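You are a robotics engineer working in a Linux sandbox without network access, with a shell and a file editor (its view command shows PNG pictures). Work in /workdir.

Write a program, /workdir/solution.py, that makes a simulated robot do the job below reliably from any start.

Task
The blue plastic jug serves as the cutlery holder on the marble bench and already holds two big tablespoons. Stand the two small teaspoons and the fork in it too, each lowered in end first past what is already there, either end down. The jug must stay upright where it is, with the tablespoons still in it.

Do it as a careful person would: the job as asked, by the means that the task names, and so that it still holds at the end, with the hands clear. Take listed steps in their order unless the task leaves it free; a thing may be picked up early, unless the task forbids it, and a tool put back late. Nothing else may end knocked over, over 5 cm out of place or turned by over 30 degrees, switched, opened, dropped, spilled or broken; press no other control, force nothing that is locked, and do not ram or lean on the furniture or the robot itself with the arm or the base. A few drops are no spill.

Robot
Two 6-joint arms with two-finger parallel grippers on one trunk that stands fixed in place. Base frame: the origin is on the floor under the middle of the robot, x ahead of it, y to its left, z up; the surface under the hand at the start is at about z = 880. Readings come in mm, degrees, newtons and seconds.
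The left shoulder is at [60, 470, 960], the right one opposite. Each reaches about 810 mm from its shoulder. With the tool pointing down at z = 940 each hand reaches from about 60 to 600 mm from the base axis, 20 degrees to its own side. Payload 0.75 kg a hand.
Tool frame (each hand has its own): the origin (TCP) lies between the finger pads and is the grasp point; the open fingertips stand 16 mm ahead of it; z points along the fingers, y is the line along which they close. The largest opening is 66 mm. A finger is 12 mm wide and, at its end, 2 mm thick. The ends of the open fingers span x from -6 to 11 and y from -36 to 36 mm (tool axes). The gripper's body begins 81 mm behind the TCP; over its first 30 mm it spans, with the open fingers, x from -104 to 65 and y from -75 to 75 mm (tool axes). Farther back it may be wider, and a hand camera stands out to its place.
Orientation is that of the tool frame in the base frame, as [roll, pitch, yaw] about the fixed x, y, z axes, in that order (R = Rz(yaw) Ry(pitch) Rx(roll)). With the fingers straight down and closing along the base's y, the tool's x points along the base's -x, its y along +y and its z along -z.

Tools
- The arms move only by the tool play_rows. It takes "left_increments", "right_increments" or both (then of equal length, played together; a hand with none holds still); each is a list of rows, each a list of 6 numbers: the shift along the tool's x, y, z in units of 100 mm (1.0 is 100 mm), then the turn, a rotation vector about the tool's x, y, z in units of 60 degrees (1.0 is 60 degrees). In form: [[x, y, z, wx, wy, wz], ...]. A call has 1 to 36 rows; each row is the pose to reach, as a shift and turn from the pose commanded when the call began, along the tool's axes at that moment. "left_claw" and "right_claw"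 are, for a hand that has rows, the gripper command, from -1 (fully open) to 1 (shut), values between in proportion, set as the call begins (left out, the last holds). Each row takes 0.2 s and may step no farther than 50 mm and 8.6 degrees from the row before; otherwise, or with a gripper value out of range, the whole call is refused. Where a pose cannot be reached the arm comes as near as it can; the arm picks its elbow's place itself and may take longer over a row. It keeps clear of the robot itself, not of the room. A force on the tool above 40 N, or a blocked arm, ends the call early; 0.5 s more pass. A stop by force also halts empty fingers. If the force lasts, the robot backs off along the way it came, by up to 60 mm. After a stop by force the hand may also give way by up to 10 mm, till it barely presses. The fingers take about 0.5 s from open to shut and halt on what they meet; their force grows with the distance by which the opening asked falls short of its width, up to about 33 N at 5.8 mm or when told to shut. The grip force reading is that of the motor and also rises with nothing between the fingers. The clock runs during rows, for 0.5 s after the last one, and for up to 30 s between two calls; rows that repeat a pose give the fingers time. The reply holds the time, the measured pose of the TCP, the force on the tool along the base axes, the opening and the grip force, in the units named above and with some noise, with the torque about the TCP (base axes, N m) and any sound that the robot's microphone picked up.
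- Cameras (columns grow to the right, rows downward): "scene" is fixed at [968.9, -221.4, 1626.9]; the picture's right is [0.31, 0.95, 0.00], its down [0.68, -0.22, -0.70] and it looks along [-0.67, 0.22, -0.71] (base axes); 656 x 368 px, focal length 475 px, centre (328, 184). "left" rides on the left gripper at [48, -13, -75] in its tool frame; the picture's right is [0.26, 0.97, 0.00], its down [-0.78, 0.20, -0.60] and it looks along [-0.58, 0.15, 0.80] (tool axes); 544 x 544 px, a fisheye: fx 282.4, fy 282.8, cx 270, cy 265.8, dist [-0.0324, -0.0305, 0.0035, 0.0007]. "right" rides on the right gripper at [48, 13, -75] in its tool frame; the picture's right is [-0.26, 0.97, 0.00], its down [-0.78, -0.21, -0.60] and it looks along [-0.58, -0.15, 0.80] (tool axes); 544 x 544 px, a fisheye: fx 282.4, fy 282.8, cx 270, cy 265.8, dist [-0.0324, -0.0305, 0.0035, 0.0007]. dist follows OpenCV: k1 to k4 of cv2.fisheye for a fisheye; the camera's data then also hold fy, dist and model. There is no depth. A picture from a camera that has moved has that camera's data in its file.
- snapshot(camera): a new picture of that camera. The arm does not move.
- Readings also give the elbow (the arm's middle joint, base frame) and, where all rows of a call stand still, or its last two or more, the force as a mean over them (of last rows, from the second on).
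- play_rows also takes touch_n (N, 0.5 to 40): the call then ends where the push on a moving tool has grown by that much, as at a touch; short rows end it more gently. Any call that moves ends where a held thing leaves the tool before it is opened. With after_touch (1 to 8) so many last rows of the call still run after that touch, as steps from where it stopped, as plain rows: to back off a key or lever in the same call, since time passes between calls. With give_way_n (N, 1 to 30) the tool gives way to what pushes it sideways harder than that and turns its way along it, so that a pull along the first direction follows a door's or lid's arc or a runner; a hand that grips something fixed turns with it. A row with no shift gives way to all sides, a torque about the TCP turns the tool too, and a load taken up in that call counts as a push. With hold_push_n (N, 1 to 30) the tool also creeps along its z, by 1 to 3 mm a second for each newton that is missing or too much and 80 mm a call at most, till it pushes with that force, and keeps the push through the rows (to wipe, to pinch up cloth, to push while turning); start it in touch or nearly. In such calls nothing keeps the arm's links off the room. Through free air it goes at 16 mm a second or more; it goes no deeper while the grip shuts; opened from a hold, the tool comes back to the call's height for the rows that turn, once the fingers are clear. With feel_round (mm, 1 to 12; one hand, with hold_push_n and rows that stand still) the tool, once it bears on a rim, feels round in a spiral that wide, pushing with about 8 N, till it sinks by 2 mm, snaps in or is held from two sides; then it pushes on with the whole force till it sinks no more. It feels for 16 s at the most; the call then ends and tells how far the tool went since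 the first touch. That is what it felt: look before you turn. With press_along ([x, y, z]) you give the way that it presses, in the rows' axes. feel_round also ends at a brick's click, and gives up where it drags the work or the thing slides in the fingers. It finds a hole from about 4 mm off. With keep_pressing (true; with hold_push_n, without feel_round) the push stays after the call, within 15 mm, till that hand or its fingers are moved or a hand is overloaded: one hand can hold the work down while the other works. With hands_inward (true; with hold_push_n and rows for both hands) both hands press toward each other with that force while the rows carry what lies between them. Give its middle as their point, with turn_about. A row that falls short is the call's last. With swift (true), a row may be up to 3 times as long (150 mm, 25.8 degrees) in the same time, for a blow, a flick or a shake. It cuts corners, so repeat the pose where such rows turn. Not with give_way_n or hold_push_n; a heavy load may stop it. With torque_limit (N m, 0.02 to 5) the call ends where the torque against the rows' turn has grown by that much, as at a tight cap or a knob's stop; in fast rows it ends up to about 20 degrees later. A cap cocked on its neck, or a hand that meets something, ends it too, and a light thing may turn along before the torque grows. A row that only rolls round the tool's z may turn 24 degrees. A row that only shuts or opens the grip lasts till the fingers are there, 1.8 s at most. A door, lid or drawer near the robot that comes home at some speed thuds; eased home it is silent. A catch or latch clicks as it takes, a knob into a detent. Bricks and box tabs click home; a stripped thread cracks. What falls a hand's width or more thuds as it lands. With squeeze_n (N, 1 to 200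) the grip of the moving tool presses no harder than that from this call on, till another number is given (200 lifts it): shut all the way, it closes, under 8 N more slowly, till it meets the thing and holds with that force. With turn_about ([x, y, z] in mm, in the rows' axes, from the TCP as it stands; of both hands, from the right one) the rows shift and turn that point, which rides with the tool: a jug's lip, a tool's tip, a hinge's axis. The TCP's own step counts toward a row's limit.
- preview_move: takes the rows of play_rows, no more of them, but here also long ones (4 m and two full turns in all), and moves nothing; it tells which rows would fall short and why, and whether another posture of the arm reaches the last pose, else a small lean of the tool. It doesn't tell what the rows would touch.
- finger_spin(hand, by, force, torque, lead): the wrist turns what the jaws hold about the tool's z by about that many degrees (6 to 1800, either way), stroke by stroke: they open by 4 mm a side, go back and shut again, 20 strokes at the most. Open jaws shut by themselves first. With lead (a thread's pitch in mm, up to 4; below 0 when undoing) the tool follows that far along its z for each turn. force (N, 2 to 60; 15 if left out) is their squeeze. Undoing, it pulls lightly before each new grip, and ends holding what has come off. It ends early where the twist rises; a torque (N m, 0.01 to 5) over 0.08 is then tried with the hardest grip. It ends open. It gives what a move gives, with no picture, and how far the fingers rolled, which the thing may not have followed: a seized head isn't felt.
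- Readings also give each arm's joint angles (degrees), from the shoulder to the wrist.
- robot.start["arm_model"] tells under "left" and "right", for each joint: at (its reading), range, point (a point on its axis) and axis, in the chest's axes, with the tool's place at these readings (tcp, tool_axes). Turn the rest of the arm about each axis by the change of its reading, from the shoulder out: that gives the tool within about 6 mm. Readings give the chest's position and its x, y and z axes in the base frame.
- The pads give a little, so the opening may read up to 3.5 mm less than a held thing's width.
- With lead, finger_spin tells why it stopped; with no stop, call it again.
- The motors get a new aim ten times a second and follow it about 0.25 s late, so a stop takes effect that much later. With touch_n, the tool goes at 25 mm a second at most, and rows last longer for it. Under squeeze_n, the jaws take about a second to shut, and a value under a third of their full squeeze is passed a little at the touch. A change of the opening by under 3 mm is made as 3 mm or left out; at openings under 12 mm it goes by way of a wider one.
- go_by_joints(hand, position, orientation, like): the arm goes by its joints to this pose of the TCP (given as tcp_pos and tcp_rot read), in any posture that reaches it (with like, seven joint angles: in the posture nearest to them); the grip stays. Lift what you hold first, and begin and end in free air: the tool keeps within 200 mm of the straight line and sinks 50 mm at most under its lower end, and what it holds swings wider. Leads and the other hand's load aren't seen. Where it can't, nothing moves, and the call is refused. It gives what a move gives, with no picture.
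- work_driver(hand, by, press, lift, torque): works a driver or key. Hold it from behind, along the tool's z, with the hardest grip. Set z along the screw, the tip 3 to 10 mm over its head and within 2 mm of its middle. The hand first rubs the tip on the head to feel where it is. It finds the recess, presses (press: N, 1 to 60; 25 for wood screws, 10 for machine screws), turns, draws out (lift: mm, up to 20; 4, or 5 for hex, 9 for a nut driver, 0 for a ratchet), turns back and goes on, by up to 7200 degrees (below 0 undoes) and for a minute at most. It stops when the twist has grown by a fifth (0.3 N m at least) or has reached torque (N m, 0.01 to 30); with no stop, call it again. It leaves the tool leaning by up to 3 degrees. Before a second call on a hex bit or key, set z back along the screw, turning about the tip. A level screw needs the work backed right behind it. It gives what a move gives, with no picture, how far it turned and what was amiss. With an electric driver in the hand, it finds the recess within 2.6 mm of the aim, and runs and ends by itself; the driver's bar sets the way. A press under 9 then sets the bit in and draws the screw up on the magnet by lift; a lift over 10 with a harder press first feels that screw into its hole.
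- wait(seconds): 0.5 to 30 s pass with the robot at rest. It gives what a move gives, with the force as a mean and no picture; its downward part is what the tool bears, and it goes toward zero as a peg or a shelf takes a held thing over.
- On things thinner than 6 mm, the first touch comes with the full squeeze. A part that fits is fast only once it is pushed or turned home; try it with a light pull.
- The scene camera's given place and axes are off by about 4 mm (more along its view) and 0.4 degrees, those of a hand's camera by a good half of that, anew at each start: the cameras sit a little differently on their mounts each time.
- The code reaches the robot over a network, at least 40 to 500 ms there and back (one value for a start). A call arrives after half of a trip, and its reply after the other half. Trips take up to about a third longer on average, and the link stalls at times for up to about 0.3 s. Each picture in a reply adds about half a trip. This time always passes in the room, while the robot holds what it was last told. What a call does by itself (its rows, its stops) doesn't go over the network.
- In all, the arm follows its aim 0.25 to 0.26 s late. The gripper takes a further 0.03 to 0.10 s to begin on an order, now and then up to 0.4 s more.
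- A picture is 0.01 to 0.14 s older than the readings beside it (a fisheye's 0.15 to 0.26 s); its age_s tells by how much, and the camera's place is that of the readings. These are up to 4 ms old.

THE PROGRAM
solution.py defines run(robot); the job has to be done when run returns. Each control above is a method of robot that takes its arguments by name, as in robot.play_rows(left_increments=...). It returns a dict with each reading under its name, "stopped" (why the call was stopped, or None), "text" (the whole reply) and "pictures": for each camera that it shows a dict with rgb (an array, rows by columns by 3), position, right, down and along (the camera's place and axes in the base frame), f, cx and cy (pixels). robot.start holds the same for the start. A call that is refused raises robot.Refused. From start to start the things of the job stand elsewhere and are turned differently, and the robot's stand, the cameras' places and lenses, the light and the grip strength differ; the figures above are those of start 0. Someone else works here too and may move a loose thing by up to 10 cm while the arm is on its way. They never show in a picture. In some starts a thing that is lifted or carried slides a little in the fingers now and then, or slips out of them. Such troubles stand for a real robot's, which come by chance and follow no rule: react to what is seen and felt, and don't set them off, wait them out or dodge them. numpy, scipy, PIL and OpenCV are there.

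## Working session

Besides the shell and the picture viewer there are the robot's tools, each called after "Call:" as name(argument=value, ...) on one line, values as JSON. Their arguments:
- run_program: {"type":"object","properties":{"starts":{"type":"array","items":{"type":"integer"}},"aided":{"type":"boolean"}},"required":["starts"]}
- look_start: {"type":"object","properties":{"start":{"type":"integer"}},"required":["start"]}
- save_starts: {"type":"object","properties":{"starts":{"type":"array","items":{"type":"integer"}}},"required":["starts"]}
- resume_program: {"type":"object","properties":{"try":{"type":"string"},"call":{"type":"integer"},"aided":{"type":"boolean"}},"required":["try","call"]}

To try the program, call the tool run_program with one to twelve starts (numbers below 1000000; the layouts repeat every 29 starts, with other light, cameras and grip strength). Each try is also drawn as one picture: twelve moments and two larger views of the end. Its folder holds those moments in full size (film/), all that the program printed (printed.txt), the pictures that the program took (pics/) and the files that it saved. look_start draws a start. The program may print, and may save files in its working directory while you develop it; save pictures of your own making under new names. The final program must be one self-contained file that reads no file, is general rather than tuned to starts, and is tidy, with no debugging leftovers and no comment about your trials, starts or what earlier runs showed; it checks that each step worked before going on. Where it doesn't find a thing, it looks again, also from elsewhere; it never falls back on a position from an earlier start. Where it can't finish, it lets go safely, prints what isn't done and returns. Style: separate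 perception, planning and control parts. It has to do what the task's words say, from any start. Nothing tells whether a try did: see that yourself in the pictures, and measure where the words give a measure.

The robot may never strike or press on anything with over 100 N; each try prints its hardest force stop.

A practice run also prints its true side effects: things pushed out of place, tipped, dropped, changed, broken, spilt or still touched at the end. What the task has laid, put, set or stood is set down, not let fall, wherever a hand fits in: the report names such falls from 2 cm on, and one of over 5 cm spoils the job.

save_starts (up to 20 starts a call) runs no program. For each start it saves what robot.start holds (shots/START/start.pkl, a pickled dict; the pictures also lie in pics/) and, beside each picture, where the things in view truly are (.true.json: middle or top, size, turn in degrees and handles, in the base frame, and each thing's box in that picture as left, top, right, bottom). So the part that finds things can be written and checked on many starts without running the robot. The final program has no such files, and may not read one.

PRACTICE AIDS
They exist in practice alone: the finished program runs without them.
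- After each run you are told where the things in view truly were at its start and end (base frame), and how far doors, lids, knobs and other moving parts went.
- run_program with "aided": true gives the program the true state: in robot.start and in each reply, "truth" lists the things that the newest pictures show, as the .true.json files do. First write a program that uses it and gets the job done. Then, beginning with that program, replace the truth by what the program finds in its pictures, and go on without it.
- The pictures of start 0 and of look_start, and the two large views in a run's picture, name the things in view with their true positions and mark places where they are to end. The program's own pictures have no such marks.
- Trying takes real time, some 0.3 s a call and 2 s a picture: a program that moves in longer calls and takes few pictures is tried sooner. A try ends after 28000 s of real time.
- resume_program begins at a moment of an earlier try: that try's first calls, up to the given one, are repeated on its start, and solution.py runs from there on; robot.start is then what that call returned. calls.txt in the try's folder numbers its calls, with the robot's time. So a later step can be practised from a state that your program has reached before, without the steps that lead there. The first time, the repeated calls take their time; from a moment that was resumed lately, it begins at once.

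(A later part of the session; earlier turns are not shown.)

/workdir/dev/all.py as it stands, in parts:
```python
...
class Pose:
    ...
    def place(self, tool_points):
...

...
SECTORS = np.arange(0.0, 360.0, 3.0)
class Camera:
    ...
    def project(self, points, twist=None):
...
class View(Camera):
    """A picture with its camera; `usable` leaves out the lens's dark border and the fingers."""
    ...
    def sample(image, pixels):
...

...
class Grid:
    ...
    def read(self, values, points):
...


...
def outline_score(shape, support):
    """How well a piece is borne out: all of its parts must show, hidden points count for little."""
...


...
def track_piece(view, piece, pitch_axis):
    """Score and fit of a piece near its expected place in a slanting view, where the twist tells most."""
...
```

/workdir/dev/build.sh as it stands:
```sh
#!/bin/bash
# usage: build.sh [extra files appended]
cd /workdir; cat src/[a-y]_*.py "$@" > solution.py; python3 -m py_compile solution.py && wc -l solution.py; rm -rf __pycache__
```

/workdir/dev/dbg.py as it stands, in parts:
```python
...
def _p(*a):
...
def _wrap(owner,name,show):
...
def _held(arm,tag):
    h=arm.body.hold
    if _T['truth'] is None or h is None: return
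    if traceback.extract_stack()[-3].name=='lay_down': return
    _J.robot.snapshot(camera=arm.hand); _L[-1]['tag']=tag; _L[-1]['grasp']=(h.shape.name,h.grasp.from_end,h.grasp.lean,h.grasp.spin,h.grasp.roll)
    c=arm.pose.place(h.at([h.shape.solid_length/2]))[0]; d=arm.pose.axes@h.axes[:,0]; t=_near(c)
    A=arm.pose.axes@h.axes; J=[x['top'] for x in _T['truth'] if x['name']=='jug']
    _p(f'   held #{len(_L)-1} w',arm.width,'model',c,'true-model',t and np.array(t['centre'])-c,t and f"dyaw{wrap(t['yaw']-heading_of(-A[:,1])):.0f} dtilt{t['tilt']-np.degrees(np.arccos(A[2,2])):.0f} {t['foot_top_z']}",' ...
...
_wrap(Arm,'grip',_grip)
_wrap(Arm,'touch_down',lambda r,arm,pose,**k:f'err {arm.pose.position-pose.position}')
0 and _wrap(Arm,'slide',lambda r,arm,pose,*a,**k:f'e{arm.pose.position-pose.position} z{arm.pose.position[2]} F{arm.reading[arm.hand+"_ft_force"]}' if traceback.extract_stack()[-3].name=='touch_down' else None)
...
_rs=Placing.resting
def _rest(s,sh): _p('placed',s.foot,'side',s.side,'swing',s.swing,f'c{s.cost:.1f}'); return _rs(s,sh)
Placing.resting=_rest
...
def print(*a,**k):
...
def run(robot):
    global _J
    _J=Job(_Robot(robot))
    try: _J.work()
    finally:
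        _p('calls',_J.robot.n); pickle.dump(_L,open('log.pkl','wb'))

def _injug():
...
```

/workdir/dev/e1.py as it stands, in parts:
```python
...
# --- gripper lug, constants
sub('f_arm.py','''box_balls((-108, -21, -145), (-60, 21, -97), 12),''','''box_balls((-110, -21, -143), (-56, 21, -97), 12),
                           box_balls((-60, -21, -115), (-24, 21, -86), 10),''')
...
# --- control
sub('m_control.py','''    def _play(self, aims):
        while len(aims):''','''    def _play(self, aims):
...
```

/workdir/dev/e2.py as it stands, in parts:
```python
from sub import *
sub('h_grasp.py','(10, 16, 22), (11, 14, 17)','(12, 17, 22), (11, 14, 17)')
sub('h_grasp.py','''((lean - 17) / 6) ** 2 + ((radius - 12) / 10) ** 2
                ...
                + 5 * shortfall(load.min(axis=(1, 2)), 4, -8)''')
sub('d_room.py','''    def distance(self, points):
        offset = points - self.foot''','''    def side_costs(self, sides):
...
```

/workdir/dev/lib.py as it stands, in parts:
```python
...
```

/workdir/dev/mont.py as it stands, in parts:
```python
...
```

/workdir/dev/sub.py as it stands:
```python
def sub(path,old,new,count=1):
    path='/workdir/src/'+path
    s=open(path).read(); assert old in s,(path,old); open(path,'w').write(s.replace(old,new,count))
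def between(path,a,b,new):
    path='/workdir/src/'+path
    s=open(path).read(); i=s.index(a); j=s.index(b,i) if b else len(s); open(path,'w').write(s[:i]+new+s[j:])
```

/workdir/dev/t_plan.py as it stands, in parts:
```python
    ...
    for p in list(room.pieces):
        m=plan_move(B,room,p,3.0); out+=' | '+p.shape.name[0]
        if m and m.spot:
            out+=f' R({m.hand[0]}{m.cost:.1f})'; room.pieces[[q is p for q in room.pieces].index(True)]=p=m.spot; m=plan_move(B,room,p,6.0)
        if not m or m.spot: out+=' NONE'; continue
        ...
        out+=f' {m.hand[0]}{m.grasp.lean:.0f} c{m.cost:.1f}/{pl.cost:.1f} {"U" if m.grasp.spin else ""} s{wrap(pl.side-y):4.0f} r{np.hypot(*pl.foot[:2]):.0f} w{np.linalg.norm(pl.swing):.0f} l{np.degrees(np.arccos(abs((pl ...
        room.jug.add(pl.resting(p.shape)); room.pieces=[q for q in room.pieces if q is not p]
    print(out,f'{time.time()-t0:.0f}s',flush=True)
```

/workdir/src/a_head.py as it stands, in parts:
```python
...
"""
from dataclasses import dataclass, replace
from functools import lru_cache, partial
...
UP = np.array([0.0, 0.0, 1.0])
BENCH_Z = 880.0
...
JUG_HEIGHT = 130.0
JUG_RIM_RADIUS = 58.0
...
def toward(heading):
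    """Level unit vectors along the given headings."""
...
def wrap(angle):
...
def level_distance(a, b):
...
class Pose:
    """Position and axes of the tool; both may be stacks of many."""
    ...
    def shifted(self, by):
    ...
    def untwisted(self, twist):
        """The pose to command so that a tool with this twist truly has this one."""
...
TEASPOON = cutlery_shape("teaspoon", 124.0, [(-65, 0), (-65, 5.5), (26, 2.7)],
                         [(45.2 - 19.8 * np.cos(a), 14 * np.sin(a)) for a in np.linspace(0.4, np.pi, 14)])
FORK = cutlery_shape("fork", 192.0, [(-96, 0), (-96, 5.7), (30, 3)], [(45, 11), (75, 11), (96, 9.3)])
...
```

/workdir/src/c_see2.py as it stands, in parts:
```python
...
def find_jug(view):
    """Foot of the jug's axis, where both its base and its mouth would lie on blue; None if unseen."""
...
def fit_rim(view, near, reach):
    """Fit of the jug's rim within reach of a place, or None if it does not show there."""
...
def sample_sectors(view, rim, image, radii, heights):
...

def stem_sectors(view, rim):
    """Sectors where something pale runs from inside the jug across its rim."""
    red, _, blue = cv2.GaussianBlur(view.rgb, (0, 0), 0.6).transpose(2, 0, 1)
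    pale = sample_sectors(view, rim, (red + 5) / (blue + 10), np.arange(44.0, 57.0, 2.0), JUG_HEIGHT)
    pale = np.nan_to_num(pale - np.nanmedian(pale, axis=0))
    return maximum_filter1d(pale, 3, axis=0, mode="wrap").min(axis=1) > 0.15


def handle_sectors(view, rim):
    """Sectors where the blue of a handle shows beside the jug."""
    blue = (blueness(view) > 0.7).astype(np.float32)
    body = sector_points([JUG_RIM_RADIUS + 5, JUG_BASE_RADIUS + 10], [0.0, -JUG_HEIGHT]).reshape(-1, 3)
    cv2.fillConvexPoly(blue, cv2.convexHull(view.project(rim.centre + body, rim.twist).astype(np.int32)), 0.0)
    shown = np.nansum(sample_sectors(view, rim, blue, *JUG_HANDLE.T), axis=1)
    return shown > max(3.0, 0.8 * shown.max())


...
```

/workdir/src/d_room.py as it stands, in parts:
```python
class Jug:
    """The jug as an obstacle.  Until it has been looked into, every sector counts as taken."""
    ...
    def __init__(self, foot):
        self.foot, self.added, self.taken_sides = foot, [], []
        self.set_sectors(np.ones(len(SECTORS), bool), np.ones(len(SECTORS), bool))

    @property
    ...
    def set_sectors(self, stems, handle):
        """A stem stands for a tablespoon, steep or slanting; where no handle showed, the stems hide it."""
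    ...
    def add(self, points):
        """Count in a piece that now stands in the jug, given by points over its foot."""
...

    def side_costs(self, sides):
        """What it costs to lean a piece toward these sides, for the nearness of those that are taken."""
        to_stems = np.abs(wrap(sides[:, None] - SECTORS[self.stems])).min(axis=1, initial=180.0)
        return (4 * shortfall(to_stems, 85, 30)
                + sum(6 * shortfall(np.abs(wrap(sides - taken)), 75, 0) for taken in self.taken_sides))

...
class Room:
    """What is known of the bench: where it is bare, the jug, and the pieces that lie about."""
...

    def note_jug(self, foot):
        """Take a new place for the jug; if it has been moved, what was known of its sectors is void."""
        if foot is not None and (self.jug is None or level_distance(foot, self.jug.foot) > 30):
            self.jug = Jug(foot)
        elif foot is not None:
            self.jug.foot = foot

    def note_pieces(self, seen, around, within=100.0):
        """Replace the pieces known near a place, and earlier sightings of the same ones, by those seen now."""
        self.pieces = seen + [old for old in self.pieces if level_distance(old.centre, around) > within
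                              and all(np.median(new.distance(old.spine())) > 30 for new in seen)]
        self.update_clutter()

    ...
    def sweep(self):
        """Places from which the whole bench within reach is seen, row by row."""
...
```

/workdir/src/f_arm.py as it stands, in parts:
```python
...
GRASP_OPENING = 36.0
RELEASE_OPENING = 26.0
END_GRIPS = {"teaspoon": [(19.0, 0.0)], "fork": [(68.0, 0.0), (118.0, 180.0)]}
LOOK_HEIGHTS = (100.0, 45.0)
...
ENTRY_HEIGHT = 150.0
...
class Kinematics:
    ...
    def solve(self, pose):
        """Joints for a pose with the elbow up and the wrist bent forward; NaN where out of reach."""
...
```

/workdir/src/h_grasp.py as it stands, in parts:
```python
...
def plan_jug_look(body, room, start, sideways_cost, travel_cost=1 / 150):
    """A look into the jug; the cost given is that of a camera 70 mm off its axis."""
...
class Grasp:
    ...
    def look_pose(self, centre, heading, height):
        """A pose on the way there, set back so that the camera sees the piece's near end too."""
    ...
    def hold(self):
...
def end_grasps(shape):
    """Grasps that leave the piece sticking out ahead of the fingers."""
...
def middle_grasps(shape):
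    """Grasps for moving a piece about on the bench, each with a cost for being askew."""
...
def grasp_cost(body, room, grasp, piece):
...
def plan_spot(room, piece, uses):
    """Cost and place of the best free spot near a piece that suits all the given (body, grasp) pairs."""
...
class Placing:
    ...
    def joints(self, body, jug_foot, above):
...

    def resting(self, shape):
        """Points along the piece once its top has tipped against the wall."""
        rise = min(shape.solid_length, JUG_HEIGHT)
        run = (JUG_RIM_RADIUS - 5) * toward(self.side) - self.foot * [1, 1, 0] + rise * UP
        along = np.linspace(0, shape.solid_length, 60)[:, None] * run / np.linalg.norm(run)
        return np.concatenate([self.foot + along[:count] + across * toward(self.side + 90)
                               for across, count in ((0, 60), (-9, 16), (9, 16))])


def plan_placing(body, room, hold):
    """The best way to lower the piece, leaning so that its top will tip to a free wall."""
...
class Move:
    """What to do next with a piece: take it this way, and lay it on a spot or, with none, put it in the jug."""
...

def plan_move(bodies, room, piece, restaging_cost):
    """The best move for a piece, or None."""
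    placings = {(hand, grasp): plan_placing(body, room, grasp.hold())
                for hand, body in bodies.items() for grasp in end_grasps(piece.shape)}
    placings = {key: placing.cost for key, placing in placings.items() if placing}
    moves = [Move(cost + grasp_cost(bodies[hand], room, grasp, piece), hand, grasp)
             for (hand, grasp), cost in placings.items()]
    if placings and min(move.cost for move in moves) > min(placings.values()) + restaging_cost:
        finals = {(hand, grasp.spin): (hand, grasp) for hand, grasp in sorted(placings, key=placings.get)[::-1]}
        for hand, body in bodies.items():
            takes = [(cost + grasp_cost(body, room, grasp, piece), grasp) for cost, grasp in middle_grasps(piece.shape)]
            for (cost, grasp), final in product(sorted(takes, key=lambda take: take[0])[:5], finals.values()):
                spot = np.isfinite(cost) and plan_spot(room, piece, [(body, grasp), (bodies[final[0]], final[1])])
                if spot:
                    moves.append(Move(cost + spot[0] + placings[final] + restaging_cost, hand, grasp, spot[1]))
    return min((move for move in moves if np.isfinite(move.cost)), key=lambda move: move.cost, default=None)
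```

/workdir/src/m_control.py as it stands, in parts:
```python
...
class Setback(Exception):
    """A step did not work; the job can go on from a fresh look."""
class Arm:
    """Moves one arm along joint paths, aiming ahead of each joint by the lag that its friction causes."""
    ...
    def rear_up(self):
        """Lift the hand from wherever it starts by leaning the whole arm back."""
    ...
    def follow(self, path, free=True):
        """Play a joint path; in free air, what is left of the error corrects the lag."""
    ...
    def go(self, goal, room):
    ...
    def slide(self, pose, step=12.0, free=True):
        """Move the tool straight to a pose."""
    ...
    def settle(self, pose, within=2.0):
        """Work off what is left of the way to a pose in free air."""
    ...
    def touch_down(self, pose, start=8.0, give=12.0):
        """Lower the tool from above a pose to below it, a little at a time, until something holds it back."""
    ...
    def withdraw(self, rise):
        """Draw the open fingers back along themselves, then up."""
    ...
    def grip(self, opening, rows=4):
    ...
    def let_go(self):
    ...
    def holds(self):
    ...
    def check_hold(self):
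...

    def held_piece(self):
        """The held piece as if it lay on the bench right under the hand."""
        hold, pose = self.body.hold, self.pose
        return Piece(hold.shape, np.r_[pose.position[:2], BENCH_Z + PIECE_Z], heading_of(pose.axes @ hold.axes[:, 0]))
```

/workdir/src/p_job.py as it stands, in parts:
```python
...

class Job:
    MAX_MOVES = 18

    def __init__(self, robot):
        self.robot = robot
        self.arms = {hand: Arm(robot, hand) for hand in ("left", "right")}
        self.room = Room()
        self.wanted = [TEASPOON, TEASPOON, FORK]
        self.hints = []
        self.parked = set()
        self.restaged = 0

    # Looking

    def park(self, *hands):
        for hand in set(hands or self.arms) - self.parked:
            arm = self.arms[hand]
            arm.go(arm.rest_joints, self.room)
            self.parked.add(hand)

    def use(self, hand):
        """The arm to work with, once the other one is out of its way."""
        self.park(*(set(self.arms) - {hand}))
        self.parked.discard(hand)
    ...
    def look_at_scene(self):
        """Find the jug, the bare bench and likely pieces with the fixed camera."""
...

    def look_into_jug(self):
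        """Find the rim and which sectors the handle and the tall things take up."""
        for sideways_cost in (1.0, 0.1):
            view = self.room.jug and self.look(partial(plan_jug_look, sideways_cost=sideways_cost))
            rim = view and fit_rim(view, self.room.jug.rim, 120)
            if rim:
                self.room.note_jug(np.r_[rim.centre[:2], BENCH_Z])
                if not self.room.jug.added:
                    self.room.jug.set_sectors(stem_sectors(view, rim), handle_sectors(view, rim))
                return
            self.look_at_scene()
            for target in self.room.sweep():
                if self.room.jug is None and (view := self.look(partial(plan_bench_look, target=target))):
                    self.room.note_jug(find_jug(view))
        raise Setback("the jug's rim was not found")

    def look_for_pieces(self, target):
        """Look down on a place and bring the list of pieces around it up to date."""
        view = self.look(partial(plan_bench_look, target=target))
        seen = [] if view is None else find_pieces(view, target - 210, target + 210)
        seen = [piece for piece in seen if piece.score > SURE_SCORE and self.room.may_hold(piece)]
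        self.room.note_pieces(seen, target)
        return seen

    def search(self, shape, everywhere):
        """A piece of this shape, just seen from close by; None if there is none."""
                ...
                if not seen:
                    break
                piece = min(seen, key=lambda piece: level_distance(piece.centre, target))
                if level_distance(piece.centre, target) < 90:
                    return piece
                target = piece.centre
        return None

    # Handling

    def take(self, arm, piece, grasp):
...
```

```bash
cd /workdir/dev; cat > e3.py <<'E'
from sub import *
between('c_see2.py','def stem_sectors(','def handle_sectors(','''def pale_sectors(view, rim, radii):
    """For each sector and radius, whether something pale shows there in the jug's mouth."""
    red, _, blue = cv2.GaussianBlur(view.rgb, (0, 0), 0.6).transpose(2, 0, 1)
    pale = sample_sectors(view, rim, (red + 5) / (blue + 10), radii, JUG_HEIGHT)
    pale = np.nan_to_num(pale - np.nanmedian(pale, axis=0))
    return maximum_filter1d(pale, 3, axis=0, mode="wrap") > 0.15


def stem_sectors(view, rim):
    """Sectors where something runs from inside the jug across its rim."""
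    return pale_sectors(view, rim, np.arange(44.0, 57.0, 2.0)).all(axis=1)


def occupied_sectors(view, rim):
    """Sectors where something leans on the jug's wall, whether or not it reaches the rim."""
    return pale_sectors(view, rim, np.arange(38.0, 51.0, 2.0)).sum(axis=1) >= 2


def new_side(before, after, expected):
    """The side nearest to the expected one that has become occupied, or None."""
    fresh = SECTORS[after & ~maximum_filter1d(before, 7, mode="wrap")]
    if len(fresh) < 2:
        return None
    nearest = fresh[np.abs(wrap(fresh - expected)).argmin()]
    offsets = wrap(fresh - nearest)
    return nearest + offsets[np.abs(offsets) < 25].mean()


''')
between('d_room.py','    def note_jug(','    def note_pieces(','''    def note_jug(self, foot):
        if foot is not None and self.jug is None:
            self.jug = Jug(foot)
        elif foot is not None:
            self.jug.foot = foot

''')
sub('h_grasp.py','''    def resting(self, shape):
        """Points along the piece once its top has tipped against the wall."""
        rise = min(shape.solid_length, JUG_HEIGHT)
        run = (JUG_RIM_RADIUS - 5) * toward(self.side) -''','''    def resting(self, shape, side):
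        """Points along the piece once its top has tipped against the wall on that side."""
        rise = min(shape.solid_length, JUG_HEIGHT)
        run = (JUG_RIM_RADIUS - 5) * toward(side) -''')
sub('h_grasp.py','across * toward(self.side + 90)','across * toward(side + 90)')
between('h_grasp.py','def plan_move(',None,'''def plan_move(bodies, room, piece, restaging_cost, failures):
    """The best move for a piece, or None; `failures` counts the (hand, grasp) pairs that went wrong."""

    def taking_cost(hand, grasp):
        return grasp_cost(bodies[hand], room, grasp, piece) + 1.5 * failures[hand, grasp] ** 2

    placings = {(hand, grasp): plan_placing(body, room, grasp.hold())
                for hand, body in bodies.items() for grasp in end_grasps(piece.shape)}
    placings = {key: placing.cost for key, placing in placings.items() if placing}
    moves = [Move(cost + taking_cost(*key), *key) for key, cost in placings.items()]
    if placings and min(move.cost for move in moves) > min(placings.values()) + restaging_cost:
        finals = {(hand, grasp.spin): (hand, grasp) for hand, grasp in sorted(placings, key=placings.get)[::-1]}
        for hand, body in bodies.items():
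            takes = [(cost + taking_cost(hand, grasp), grasp) for cost, grasp in middle_grasps(piece.shape)]
            for (cost, grasp), final in product(sorted(takes, key=lambda take: take[0])[:5], finals.values()):
                spot = np.isfinite(cost) and plan_spot(room, piece, [(body, grasp), (bodies[final[0]], final[1])])
                if spot:
                    moves.append(Move(cost + spot[0] + placings[final] + restaging_cost, hand, grasp, spot[1]))
    return min((move for move in moves if np.isfinite(move.cost)), key=lambda move: move.cost, default=None)
''')
between('m_control.py','\n    def held_piece(',None,'')
sub('a_head.py','from dataclasses import','from collections import Counter\nfrom dataclasses import')

between('p_job.py','class Job:','    # Looking','''class Job:
    MAX_MOVES = 20

    def __init__(self, robot):
        self.robot = robot
        self.arms = {hand: Arm(robot, hand) for hand in ("left", "right")}
        self.room = Room()
        self.missing = Counter({TEASPOON: 2, FORK: 1})
        self.searched_out = set()
        self.hints = []
        self.parked = set()
        self.taken_from = None
        self.restaged = 0
        self.failures = Counter()

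''')
between('p_job.py','    def look_into_jug(','    def look_for_pieces(','''    def look_into_jug(self):
        """Find the rim and the tall things, and return the sectors in which anything leans."""
        for sideways_cost in (1.0, 0.1):
            view = self.room.jug and self.look(partial(plan_jug_look, sideways_cost=sideways_cost))
            rim = view and fit_rim(view, self.room.jug.rim, 120)
            if rim:
                self.room.note_jug(np.r_[rim.centre[:2], BENCH_Z])
                jug = self.room.jug
                if not jug.added:
                    jug.set_sectors(stem_sectors(view, rim), handle_sectors(view, rim))
                jug.occupied = occupied_sectors(view, rim)
                return
            self.look_at_scene()
            for target in self.room.sweep():
                if self.room.jug is None and (view := self.look(partial(plan_bench_look, target=target))):
                    self.room.note_jug(find_jug(view))
        raise Setback("the jug's rim was not found")

''')
sub('p_job.py','''"""Find the rim and the tall things, and return the sectors in which anything leans."""''','''"""Find the rim, and the sectors that the handle and the cutlery take up."""''')
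sub('d_room.py','''        self.foot, self.added, self.taken_sides = foot, [], []
        self.set_sectors(np.ones(len(SECTORS), bool), np.ones(len(SECTORS), bool))''','''        self.foot, self.added, self.taken_sides = foot, [], []
        self.occupied = np.ones(len(SECTORS), bool)
        self.set_sectors(self.occupied, self.occupied)''')
between('p_job.py','    # Handling',None,'''    def next_piece(self):
        """The piece to work on, teaspoons first; None once a last look finds the bench clear of them."""
        for shape in self.missing:
            if self.missing[shape] > 0 and shape not in self.searched_out:
                if piece := self.search(shape, everywhere=True):
                    return piece
                self.searched_out.add(shape)
        self.look_at_scene()
        self.hints = [hint for hint in self.hints if hint.score > 0.45]
        return next(filter(None, (self.search(shape, everywhere=False) for shape in self.missing)), None)

    # Handling

    def take(self, arm, piece, grasp):
        """Come down on the piece, correcting by the hand's camera, pinch it and lift it."""
        arm.grip(GRASP_OPENING, rows=1)
        above = grasp.look_pose(piece.centre, piece.heading, LOOK_HEIGHTS[0])
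        arm.go(arm.kinematics.solve(above), self.room)
        score, fit = track_piece(arm.look(), piece, above.axes[:, 1])
        if score < 0.42 or level_distance(fit.centre, piece.centre) > 45:
            raise Setback(f"the {piece.shape.name} is not where it was")
        arm.slide(grasp.look_pose(fit.centre, fit.heading, LOOK_HEIGHTS[1]).untwisted(fit.twist), 16.0)
        view = arm.look()
        if outline_score(piece.shape, fit.add(view, view.grey, (14.0, 8.0, 4.0, 2.5, 2.0))) < 0.25:
            raise Setback(f"the {piece.shape.name} was lost from view")
        pose = grasp.pose(fit.centre, fit.heading).untwisted(fit.twist)
        arm.slide(pose.shifted(20 * UP))
        arm.settle(pose.shifted(18 * UP))
        arm.touch_down(pose)
        if grasp.roll:
            arm.grip(ROLLED_OPENING)
            arm.touch_down(pose, start=3.0)
        arm.grip(0.0, rows=6)
        self.room.note_pieces([], piece.centre, within=1.0)
        arm.body.hold, self.taken_from = grasp.hold(), fit.piece
        arm.slide(pose.shifted(45 * UP), 8.0, free=False)
        arm.check_hold()

    def lay_down(self, arm, spot):
        """Set what the arm holds down on the bench and leave it."""
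        pose = arm.body.hold.grasp.pose(spot.centre, spot.heading)
        arm.go(arm.kinematics.solve(pose.shifted(45 * UP)), self.room)
        arm.check_hold()
        arm.slide(pose.shifted(18 * UP), 8.0)
        arm.touch_down(pose)
        arm.let_go()
        self.room.note_pieces([spot], spot.centre, within=1.0)
        arm.slide(pose.shifted(60 * UP), free=False)

    def lower_into_jug(self, arm, placing):
        """Lower what the arm holds to the jug's floor, steering by the rim."""
        jug, body = self.room.jug, arm.body
        entry = placing.joints(body, jug.foot, ENTRY_HEIGHT)
        for sideways_cost, travel_cost in ((0.1, 1 / 15), (1.0, 1 / 100)):
            look = plan_jug_look(body, self.room, entry, sideways_cost, travel_cost)
            if look:
                arm.go(look[1], self.room)
                if rim := fit_rim(arm.look(), jug.rim, 30):
                    break
        else:
            raise Setback("the jug is not where it was")
        foot = rim.centre - JUG_HEIGHT * UP
        arm.go(placing.joints(body, foot, ENTRY_HEIGHT), self.room)
        for start, stop in ((ENTRY_HEIGHT, 80), (80, 40), (40, 24)):
            arm.check_hold()
            if rim := fit_rim(arm.look(), foot + JUG_HEIGHT * UP, 20):
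                foot = rim.centre - JUG_HEIGHT * UP
            heights = np.linspace(start, stop, int((start - stop) / 9) + 2)
            arm.follow(np.array([placing.joints(body, foot, above) for above in heights]), free=stop > 50)
        arm.touch_down(placing.pose(body.hold, foot, 0), start=20.0, give=10.0)
        arm.check_hold()

    def stand_in_jug(self, arm):
        """Stand what the arm holds in the jug, and see that it leans on the wall there."""
        jug, shape = self.room.jug, arm.body.hold.shape
        placing = plan_placing(arm.body, self.room, arm.body.hold)
        if placing is None:
            raise Setback(f"there is no way into the jug for the {shape.name}")
        self.lower_into_jug(arm, placing)
        arm.let_go()
        before = jug.occupied
        jug.add(placing.resting(shape, placing.side))
        arm.withdraw(60)
        self.look_into_jug()
        side = new_side(before, jug.occupied, placing.side)
        if side is None:
            raise Setback(f"the {shape.name} does not show in the jug")
        if abs(wrap(side - placing.side)) > 15:
            jug.replace_last(placing.resting(shape, side))
        self.missing[shape] -= 1
        print(f"A {shape.name} stands in the jug.")

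    def empty_hands(self):
        """Lay what is still held back where it was taken from."""
        for hand, arm in self.arms.items():
            if arm.holds():
                self.lay_down(self.use(hand), self.taken_from)
            elif arm.body.hold is not None:
                arm.let_go()

    def work_on(self, piece):
        bodies = {hand: arm.body for hand, arm in self.arms.items()}
        move = plan_move(bodies, self.room, piece, 3.0 * (1 + self.restaged), self.failures)
        if move is None:
            raise Setback(f"the {piece.shape.name} cannot be taken where it lies")
        arm = self.use(move.hand)
        self.failures[move.hand, move.grasp] += 1
        self.take(arm, piece, move.grasp)
        if move.spot is None:
            self.stand_in_jug(arm)
            self.restaged = 0
        else:
            self.lay_down(arm, move.spot)
            self.restaged += 1
        self.failures[move.hand, move.grasp] -= 1

    def work(self):
        self.room.note_jug(find_jug(View(self.robot.start["pictures"]["scene"])))
        for arm in self.arms.values():
            arm.rear_up()
        troubled = True
        for _ in range(self.MAX_MOVES):
            try:
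                if troubled:
                    self.empty_hands()
                    self.look_at_scene()
                    self.look_into_jug()
                    troubled = False
                piece = self.next_piece()
                if piece is None:
                    break
                self.work_on(piece)
            except Setback as setback:
                print(f"Setback: {setback}.")
                troubled = True

    def finish(self):
        """Leave the hands empty and clear, and say what is not done."""
        for step in (self.empty_hands, self.park):
            try:
                step()
            except Setback as setback:
                print(f"Setback: {setback}.")
        undone = [f"{count} {shape.name}" for shape, count in self.missing.items() if count > 0]
        print("Not seen to stand in the jug: " + " and ".join(undone) + "." if undone else "All three are in the jug.")


def run(robot):
    job = Job(robot)
    try:
        job.work()
    finally:
        job.finish()
''')
sub('d_room.py','''    def side_costs(''','''    def replace_last(self, points):
        del self.added[-1], self.taken_sides[-1]
        self.add(points)

    def side_costs(''')
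sub('f_arm.py','RELEASE_OPENING =','ROLLED_OPENING = 16.0\nRELEASE_OPENING =')
E
python3 e3.py; sed -i 's/plan_move(B,room,p,3.0)/plan_move(B,room,p,3.0,Counter())/; s/plan_move(B,room,p,6.0)/plan_move(B,room,p,6.0,Counter())/; s/pl.resting(p.shape)/pl.resting(p.shape,pl.side)/' t_plan.py
cat > t_occ.py <<'E'
from lib import *
for r,idx in (('013_start5',(1,14,27,34,41)),('013_start0',(1,14,27,36,109))):
    L=pickle.load(open(f'/workdir/runs/{r}/log.pkl','rb')); prev=None
    J=[x for l in L for x in l['truth'] or [] if x['name']=='jug'][0]['top']
    for i in idx:
        l=L[i]; v=View(l['pic'],Pose(*l['pose']),l['width']); rim=fit_rim(v,np.array(J,float),120)
        o=occupied_sectors(v,rim); print(r,i,''.join('#' if a else '.' for a in o), prev is not None and new_side(prev,o,0)); prev=o
E
python3 t_occ.py; cat ../runs/013_start0/trace.txt | grep "in jug" | cut -c1-100 | awk '!s[$0]++' | head -12
```

```text
[   25]    in jug tablespoon r30 side296 z964 [884.0, 1045.0] tilt117
[   25]    in jug tablespoon r41 side276 z971 [880.0, 1061.0] tilt95
[   96]    in jug teaspoon r14 side54 z929 [880.0, 977.0] tilt132
[   96]    in jug tablespoon r41 side274 z971 [880.0, 1061.0] tilt94
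[   96]    in jug tablespoon r29 side290 z963 [883.0, 1043.0] tilt118
[  176]    in jug teaspoon r34 side60 z945 [881.0, 1008.0] tilt86
[  176]    in jug teaspoon r10 side66 z927 [881.0, 973.0] tilt136
[  176]    in jug tablespoon r40 side276 z970 [880.0, 1061.0] tilt92
[  176]    in jug tablespoon r25 side288 z962 [884.0, 1040.0] tilt120
[  290]    in jug teaspoon r34 side60 z945 [881.0, 1008.0] tilt86
[  290]    in jug teaspoon r10 side66 z927 [881.0, 973.0] tilt136
[  290]    in jug tablespoon r25 side288 z962 [884.0, 1040.0] tilt120Traceback (most recent call last):
  File "/workdir/dev/t_occ.py", line 7, in <module>
    o=occupied_sectors(v,rim); print(r,i,''.join('#' if a else '.' for a in o), prev is not None and new_side(prev,o,0)); prev=o
  File "/workdir/dev/all.py", line 468, in occupied_sectors
    return pale_sectors(view, rim, np.arange(38.0, 51.0, 2.0)).sum(axis=1) >= 2
           ~~~~~~~~~~~~^^^^^^^^^^^^^^^^^^^^^^^^^^^^^^^^^^^^^^^
  File "/workdir/dev/all.py", line 456, in pale_sectors
    pale = sample_sectors(view, rim, (red + 5) / (blue + 10), radii, JUG_HEIGHT)
  File "/workdir/dev/all.py", line 449, in sample_sectors
    pixels = view.project(rim.centre - JUG_HEIGHT * UP + sector_points(radii, heights), rim.twist)
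                          ^^^^^^^^^^
AttributeError: 'NoneType' object has no attribute 'centre'
```

```bash
cd /workdir/dev; sed -i 's/np.array(J,float),120)/np.r_[J[:2],1010.],120)\n        if rim is None: print(i,J,None); continue/' t_occ.py; python3 t_occ.py
```

```text
013_start5 1 ...........................................................................................................###########.. False
013_start5 14 .........................................................#######...........................................###########.. 180.0
013_start5 27 ........................................................########....................#######.................###########. 261.0
013_start5 34 ........................................................########...................########.................###########. None
013_start5 41 ........................................................########...................########.................###########. None
013_start0 1 ...........................................####################.......................############...................... False
013_start0 14 ......................................#########################.......................###########....................... 115.5
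013_start0 27 ....................#######...........########################........................############...................... 69.0
013_start0 36 ....................#######...##.....############.......................................###########..................... 91.5
013_start0 109 .............................######.################.................................##################................. None
```

```bash
cd /workdir/dev; cat > t_occ2.py <<'E'
from lib import *
rows=[]
for r,idx in (('013_start5',(1,27)),('013_start0',(1,27,36,109))):
    L=pickle.load(open(f'/workdir/runs/{r}/log.pkl','rb')); prev=None
    J=[x for l in L for x in l['truth'] or [] if x['name']=='jug'][0]['top']
    for i in idx:
        l=L[i]; v=View(l['pic'],Pose(*l['pose']),l['width']); rim=fit_rim(v,np.r_[J[:2],1010.],120)
        R=np.arange(25,66,.5); P=toward(np.arange(0,360,.6))[None]*R[:,None,None]+rim.centre
        im=v.sample(v.rgb,v.project(P,rim.twist)); red,_,blue=im.transpose(2,0,1)
        f=red/(blue+30); f=f-np.median(f,axis=1,keepdims=True)
        rows.append(np.hstack([255*(im[...,::-1]/255)**.6,np.dstack([np.clip(f*600,0,255)]*2+[np.where(f>.12,255,np.clip(f*600,0,255))])]))
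cv2.imwrite('m.png',np.vstack(rows).astype(np.uint8))
E
python3 t_occ2.py
```

```text
(no output)
```

View /workdir/dev/m.png

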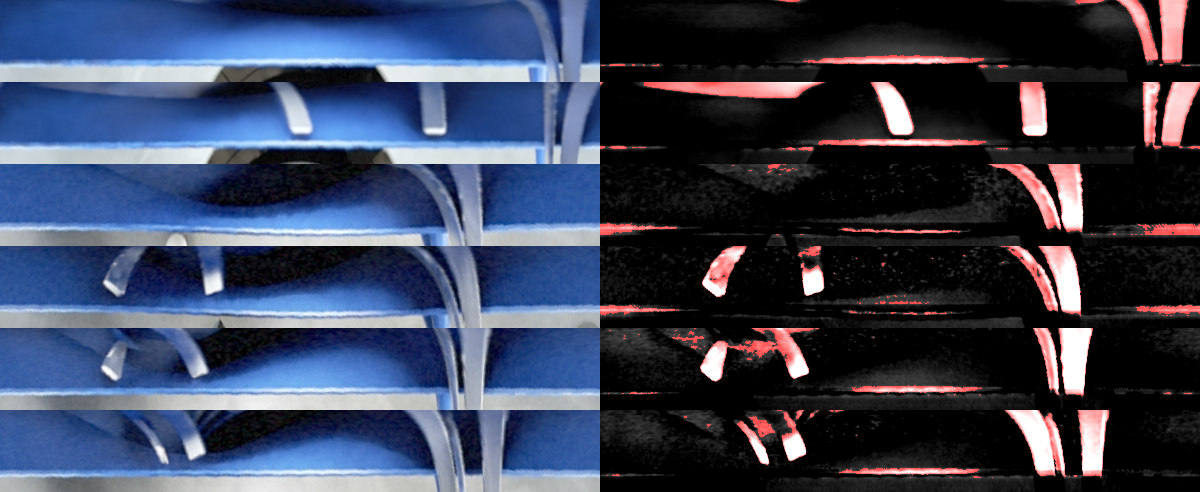

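```bash
cd /workdir/dev; python3 - <<'E'
from sub import *
sub('c_see2.py','(red + 5) / (blue + 10)','red / (blue + 30)')
sub('c_see2.py','mode="wrap") > 0.15','mode="wrap") > 0.13')
sub('c_see2.py','np.arange(38.0, 51.0, 2.0)).sum(axis=1) >= 2','np.arange(42.0, 53.0, 2.0)).sum(axis=1) >= 2')
s=open('dbg.py').read()
s=s.replace("def _rest(s,sh): _p('placed',s.foot,'side',s.side,'swing',s.swing,f'c{s.cost:.1f}'); return _rs(s,sh)","def _rest(s,sh,side): _p('placed',s.foot,'side',side,'swing',s.swing,f'c{s.cost:.1f}'); return _rs(s,sh,side)")
s=s.replace("    try: _J.work()\n    finally:\n","    try: _J.work()\n    finally:\n        _J.finish()\n")
s=s.replace("    if traceback.extract_stack()[-3].name=='lay_down': return\n","    if traceback.extract_stack()[-3].name=='lay_down': return\n    if traceback.extract_stack()[-3].name=='lower_into_jug' and 80>arm.pose.place(h.foot[None])[0,2]-884>25: return\n")
s=s.replace("_wrap(Arm,'touch_down',lambda r,arm,pose,**k:","_wrap(None,'new_side',lambda r,*a:f'{r}')\n_wrap(Arm,'touch_down',lambda r,arm,pose,**k:")
open('dbg.py','w').write(s)
E
python3 t_occ.py; cd ..; dev/build.sh dev/dbg.py
```

```text
013_start5 1 ............................................................................................................##########.. False
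013_start5 14 .........................................................#######............................................##########.. 180.0
013_start5 27 .........................................................#######....................#######.................##########.. 261.0
013_start5 34 .........................................................#######....................#######.................##########.. None
013_start5 41 .........................................................#######....................#######.................##########.. None
013_start0 1 .......................................................................................###########...................... False
013_start0 14 ......................................######..........................................###########....................... 121.5
013_start0 27 ....................#######.............######.........................................###########...................... 69.0
013_start0 36 ....................######...........######..............................................##########..................... None
013_start0 109 ..............................#####.#######..........................................#########..######.................. 94.5
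1576 solution.py
```

Call:
run_program(starts=[0,5,9,2], aided=true)

```text
start 0: the program ran to its end; ended at 406 s after 209 calls; force stops 1, the hardest at 43 N; side effects: bench spoon was pushed out of place; picture: runs/016_start0/film.png
truly, at the start (base frame, mm): teaspoon middle [385.0, 223.0, 883.0], turned -17.0 degrees; teaspoon middle [501.0, 239.0, 883.0], turned -164.0 degrees; fork middle [479.0, -293.0, 884.0], turned -13.0 degrees; measuring jug middle [530.0, 74.0, 945.0], turned -88.0 degrees; tablespoon middle [533.0, 58.0, 971.0], turned -98.0 degrees; tablespoon middle [542.0, 72.0, 964.0], turned -167.0 degrees; tea glass middle [680.0, 0.0, 924.0], turned 90.0 degrees; coffee cup middle [680.0, 180.0, 906.0], turned 90.0 degrees; arak glass middle [680.0, 80.0, 921.0], turned 90.0 degrees; dough ball middle [670.0, 325.0, 909.0], turned 90.0 degrees
truly, at the end (base frame, mm): teaspoon middle [505.0, 117.0, 928.0], turned 88.0 degrees; teaspoon middle [514.0, 116.0, 927.0], turned 59.0 degrees; fork middle [467.0, 95.0, 978.0], turned -67.0 degrees; pomegranate half middle [623.0, -515.0, 916.0], turned 90.0 degrees; lemon half middle [623.0, -420.0, 911.0], turned 90.0 degrees; dough cloth middle [419.0, 792.0, 883.0], its own corners [[328.0, 871.0, 881.0], [328.0, 864.0, 883.0], [333.0, 864.0, 884.0], [339.0, 868.0, 886.0]], 27% lying open; orange half middle [623.0, -325.0, 915.0], turned 90.0 degrees
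truly, parts that move: dough press ram slides from 0 (shut) to 86 (open) mm: -0 at the start, -0 to -0 on the way, -0 at the end
A teaspoon stands in the jug.
A teaspoon stands in the jug.
Setback: the right arm stopped: stopped in row 1 (right hand): the force on the tool passed its limit at 43 N 
A fork stands in the jug.
All three are in the jug.

start 5: the program ran to its end; ended at 255 s after 147 calls; force stops 0; side effects: none; picture: runs/016_start5/film.png
truly, at the start (base frame, mm): teaspoon middle [337.0, 351.0, 883.0], turned -167.0 degrees; jug top [302.0, 122.0, 884.0], turned -35.0 degrees; teaspoon middle [464.0, 421.0, 883.0], turned -75.0 degrees; fork middle [402.0, -221.0, 884.0], turned -177.0 degrees; tablespoon middle [337.0, 101.0, 971.0], turned -45.0 degrees; measuring jug middle [322.0, 108.0, 945.0], turned -35.0 degrees; tablespoon middle [331.0, 116.0, 964.0], turned -114.0 degrees; dough ball middle [620.0, 325.0, 909.0], turned 90.0 degrees; dough ball middle [620.0, 400.0, 909.0], turned 90.0 degrees; coffee cup middle [590.0, 232.0, 906.0], turned 90.0 degrees; dough board middle [620.0, 400.0, 886.0], turned -90.0 degrees; dough ball middle [620.0, 475.0, 909.0], turned 90.0 degrees; tea glass middle [590.0, 52.0, 924.0], turned 90.0 degrees; arak glass middle [590.0, 132.0, 921.0], turned 90.0 degrees; clay dish middle [610.0, -86.0, 899.0], turned 90.0 degrees; garlic clove middle [551.0, 647.0, 886.0], turned 154.0 degrees
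truly, at the end (base frame, mm): teaspoon middle [287.0, 129.0, 930.0], turned 156.0 degrees; fork middle [326.0, 149.0, 975.0], turned -31.0 degrees; pomegranate half middle [573.0, -515.0, 916.0], turned 90.0 degrees; lemon half middle [573.0, -420.0, 911.0], turned 90.0 degrees; orange half middle [573.0, -325.0, 915.0], turned 90.0 degrees; dough ball middle [620.0, 475.0, 909.0], turned 90.0 degrees; garlic clove middle [551.0, 647.0, 886.0], turned 154.0 degrees; tablespoon middle [324.0, 116.0, 963.0], turned -156.0 degrees; measuring jug middle [321.0, 108.0, 945.0], turned -35.0 degrees; dough ball middle [620.0, 400.0, 909.0], turned 90.0 degrees; dough cloth middle [369.0, 792.0, 883.0], its own corners [[278.0, 871.0, 881.0], [278.0, 864.0, 883.0], [283.0, 864.0, 884.0], [289.0, 868.0, 886.0]], 27% lying open; tablespoon middle [335.0, 100.0, 971.0], turned -28.0 degrees; dough board middle [620.0, 400.0, 886.0], turned -90.0 degrees; dough ball middle [620.0, 325.0, 909.0], turned 90.0 degrees; fruit board middle [620.0, -420.0, 888.0], turned -90.0 degrees; garlic clove middle [552.0, 698.0, 886.0], turned 122.0 degrees
truly, parts that move: dough press ram slides from 0 (shut) to 86 (open) mm: -0 at the start, -0 to -0 on the way, -0 at the end
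A teaspoon stands in the jug.
A teaspoon stands in the jug.
A fork stands in the jug.
All three are in the jug.

start 9: the program ran to its end; ended at 523 s after 267 calls; force stops 0; side effects: spoon was pushed out of place; bench spoon was pushed out of place; picture: runs/016_start9/film.png
truly, at the start (base frame, mm): teaspoon middle [397.0, 311.0, 883.0], turned -46.0 degrees; jug top [468.0, 154.0, 884.0], turned -177.0 degrees; teaspoon middle [481.0, 402.0, 883.0], turned 83.0 degrees; fork middle [522.0, -82.0, 884.0], turned -135.0 degrees; tablespoon middle [427.0, 149.0, 971.0], turned 173.0 degrees; measuring jug middle [443.0, 153.0, 945.0], turned -177.0 degrees; tablespoon middle [441.0, 141.0, 964.0], turned 104.0 degrees; pomegranate half middle [673.0, -465.0, 916.0], turned 90.0 degrees; lemon half middle [673.0, -370.0, 911.0], turned 90.0 degrees; orange half middle [673.0, -275.0, 915.0], turned 90.0 degrees; fruit board middle [720.0, -370.0, 888.0], turned -90.0 degrees; pomegranate half middle [767.0, -465.0, 916.0], turned 90.0 degrees; lemon half middle [767.0, -370.0, 911.0], turned 90.0 degrees; drinking glass middle [790.0, -584.0, 933.0], turned 90.0 degrees; soup bowl middle [720.0, -720.0, 911.0], turned 90.0 degrees; orange half middle [767.0, -275.0, 915.0], turned 90.0 degrees
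truly, at the end (base frame, mm): teaspoon middle [494.0, 181.0, 945.0], turned 144.0 degrees; jug top [472.0, 149.0, 884.0], turned 177.0 degrees; teaspoon middle [487.0, 121.0, 941.0], turned 27.0 degrees; fork middle [468.0, 111.0, 975.0], turned -3.0 degrees; tablespoon middle [452.0, 179.0, 968.0], turned 140.0 degrees; tablespoon middle [462.0, 173.0, 962.0], turned 13.0 degrees; measuring jug middle [448.0, 150.0, 945.0], turned 177.0 degrees
A teaspoon stands in the jug.
A teaspoon stands in the jug.
Setback: the fork is not in the fingers.
Setback: the fork is not in the fingers.
A fork stands in the jug.
All three are in the jug.

start 2: the program ran to its end; ended at 416 s after 203 calls; force stops 1, the hardest at 42 N; side effects: spoon on the floor; bench spoon was pushed out of place; spoon was pushed out of place; picture: runs/016_start2/film.png
truly, at the start (base frame, mm): teaspoon middle [336.0, 291.0, 883.0], turned -121.0 degrees; teaspoon middle [520.0, 314.0, 883.0], turned -155.0 degrees; fork middle [352.0, -281.0, 884.0], turned 141.0 degrees; tablespoon middle [452.0, 110.0, 971.0], turned 91.0 degrees; tablespoon middle [445.0, 95.0, 964.0], turned 22.0 degrees; measuring jug middle [458.0, 94.0, 945.0], turned 100.0 degrees; coffee cup middle [577.0, 180.0, 906.0], turned 90.0 degrees; arak glass middle [577.0, 80.0, 921.0], turned 90.0 degrees; tea glass middle [577.0, 0.0, 924.0], turned 90.0 degrees; clay dish middle [597.0, -138.0, 899.0], turned 90.0 degrees; dough ball middle [670.0, 325.0, 909.0], turned 90.0 degrees
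truly, at the end (base frame, mm): teaspoon middle [203.0, -161.0, 2.0], turned 138.0 degrees; jug top [461.0, 58.0, 884.0], turned 95.0 degrees; fork middle [475.0, 66.0, 964.0], turned -73.0 degrees; pomegranate half middle [623.0, -515.0, 916.0], turned 90.0 degrees; lemon half middle [623.0, -420.0, 911.0], turned 90.0 degrees; orange half middle [623.0, -325.0, 915.0], turned 90.0 degrees
truly, parts that move: left bowl cupboard door turns from 0 (shut) to 100 (open) degrees: 0 at the start, 0 to 0 on the way, 0 at the end; dough press ram slides from 0 (shut) to 86 (open) mm: -0 at the start, -0 to -0 on the way, -0 at the end; citrus press ram slides from 0 (shut) to 75 (open) mm: -0 at the start, -0 to -0 on the way, -0 at the end; salad spinner crank turns from 0 (shut) to 360 (open) degrees: 0 at the start, 0 to 0 on the way, 0 at the end
Setback: the teaspoon is not in the fingers.
Setback: the left arm stopped: stopped in row 1 (left hand): the force on the tool passed its limit at 42 N (t
Setback: the left arm cannot reach that far.
A fork stands in the jug.
Not seen to stand in the jug: 2 teaspoon.
```

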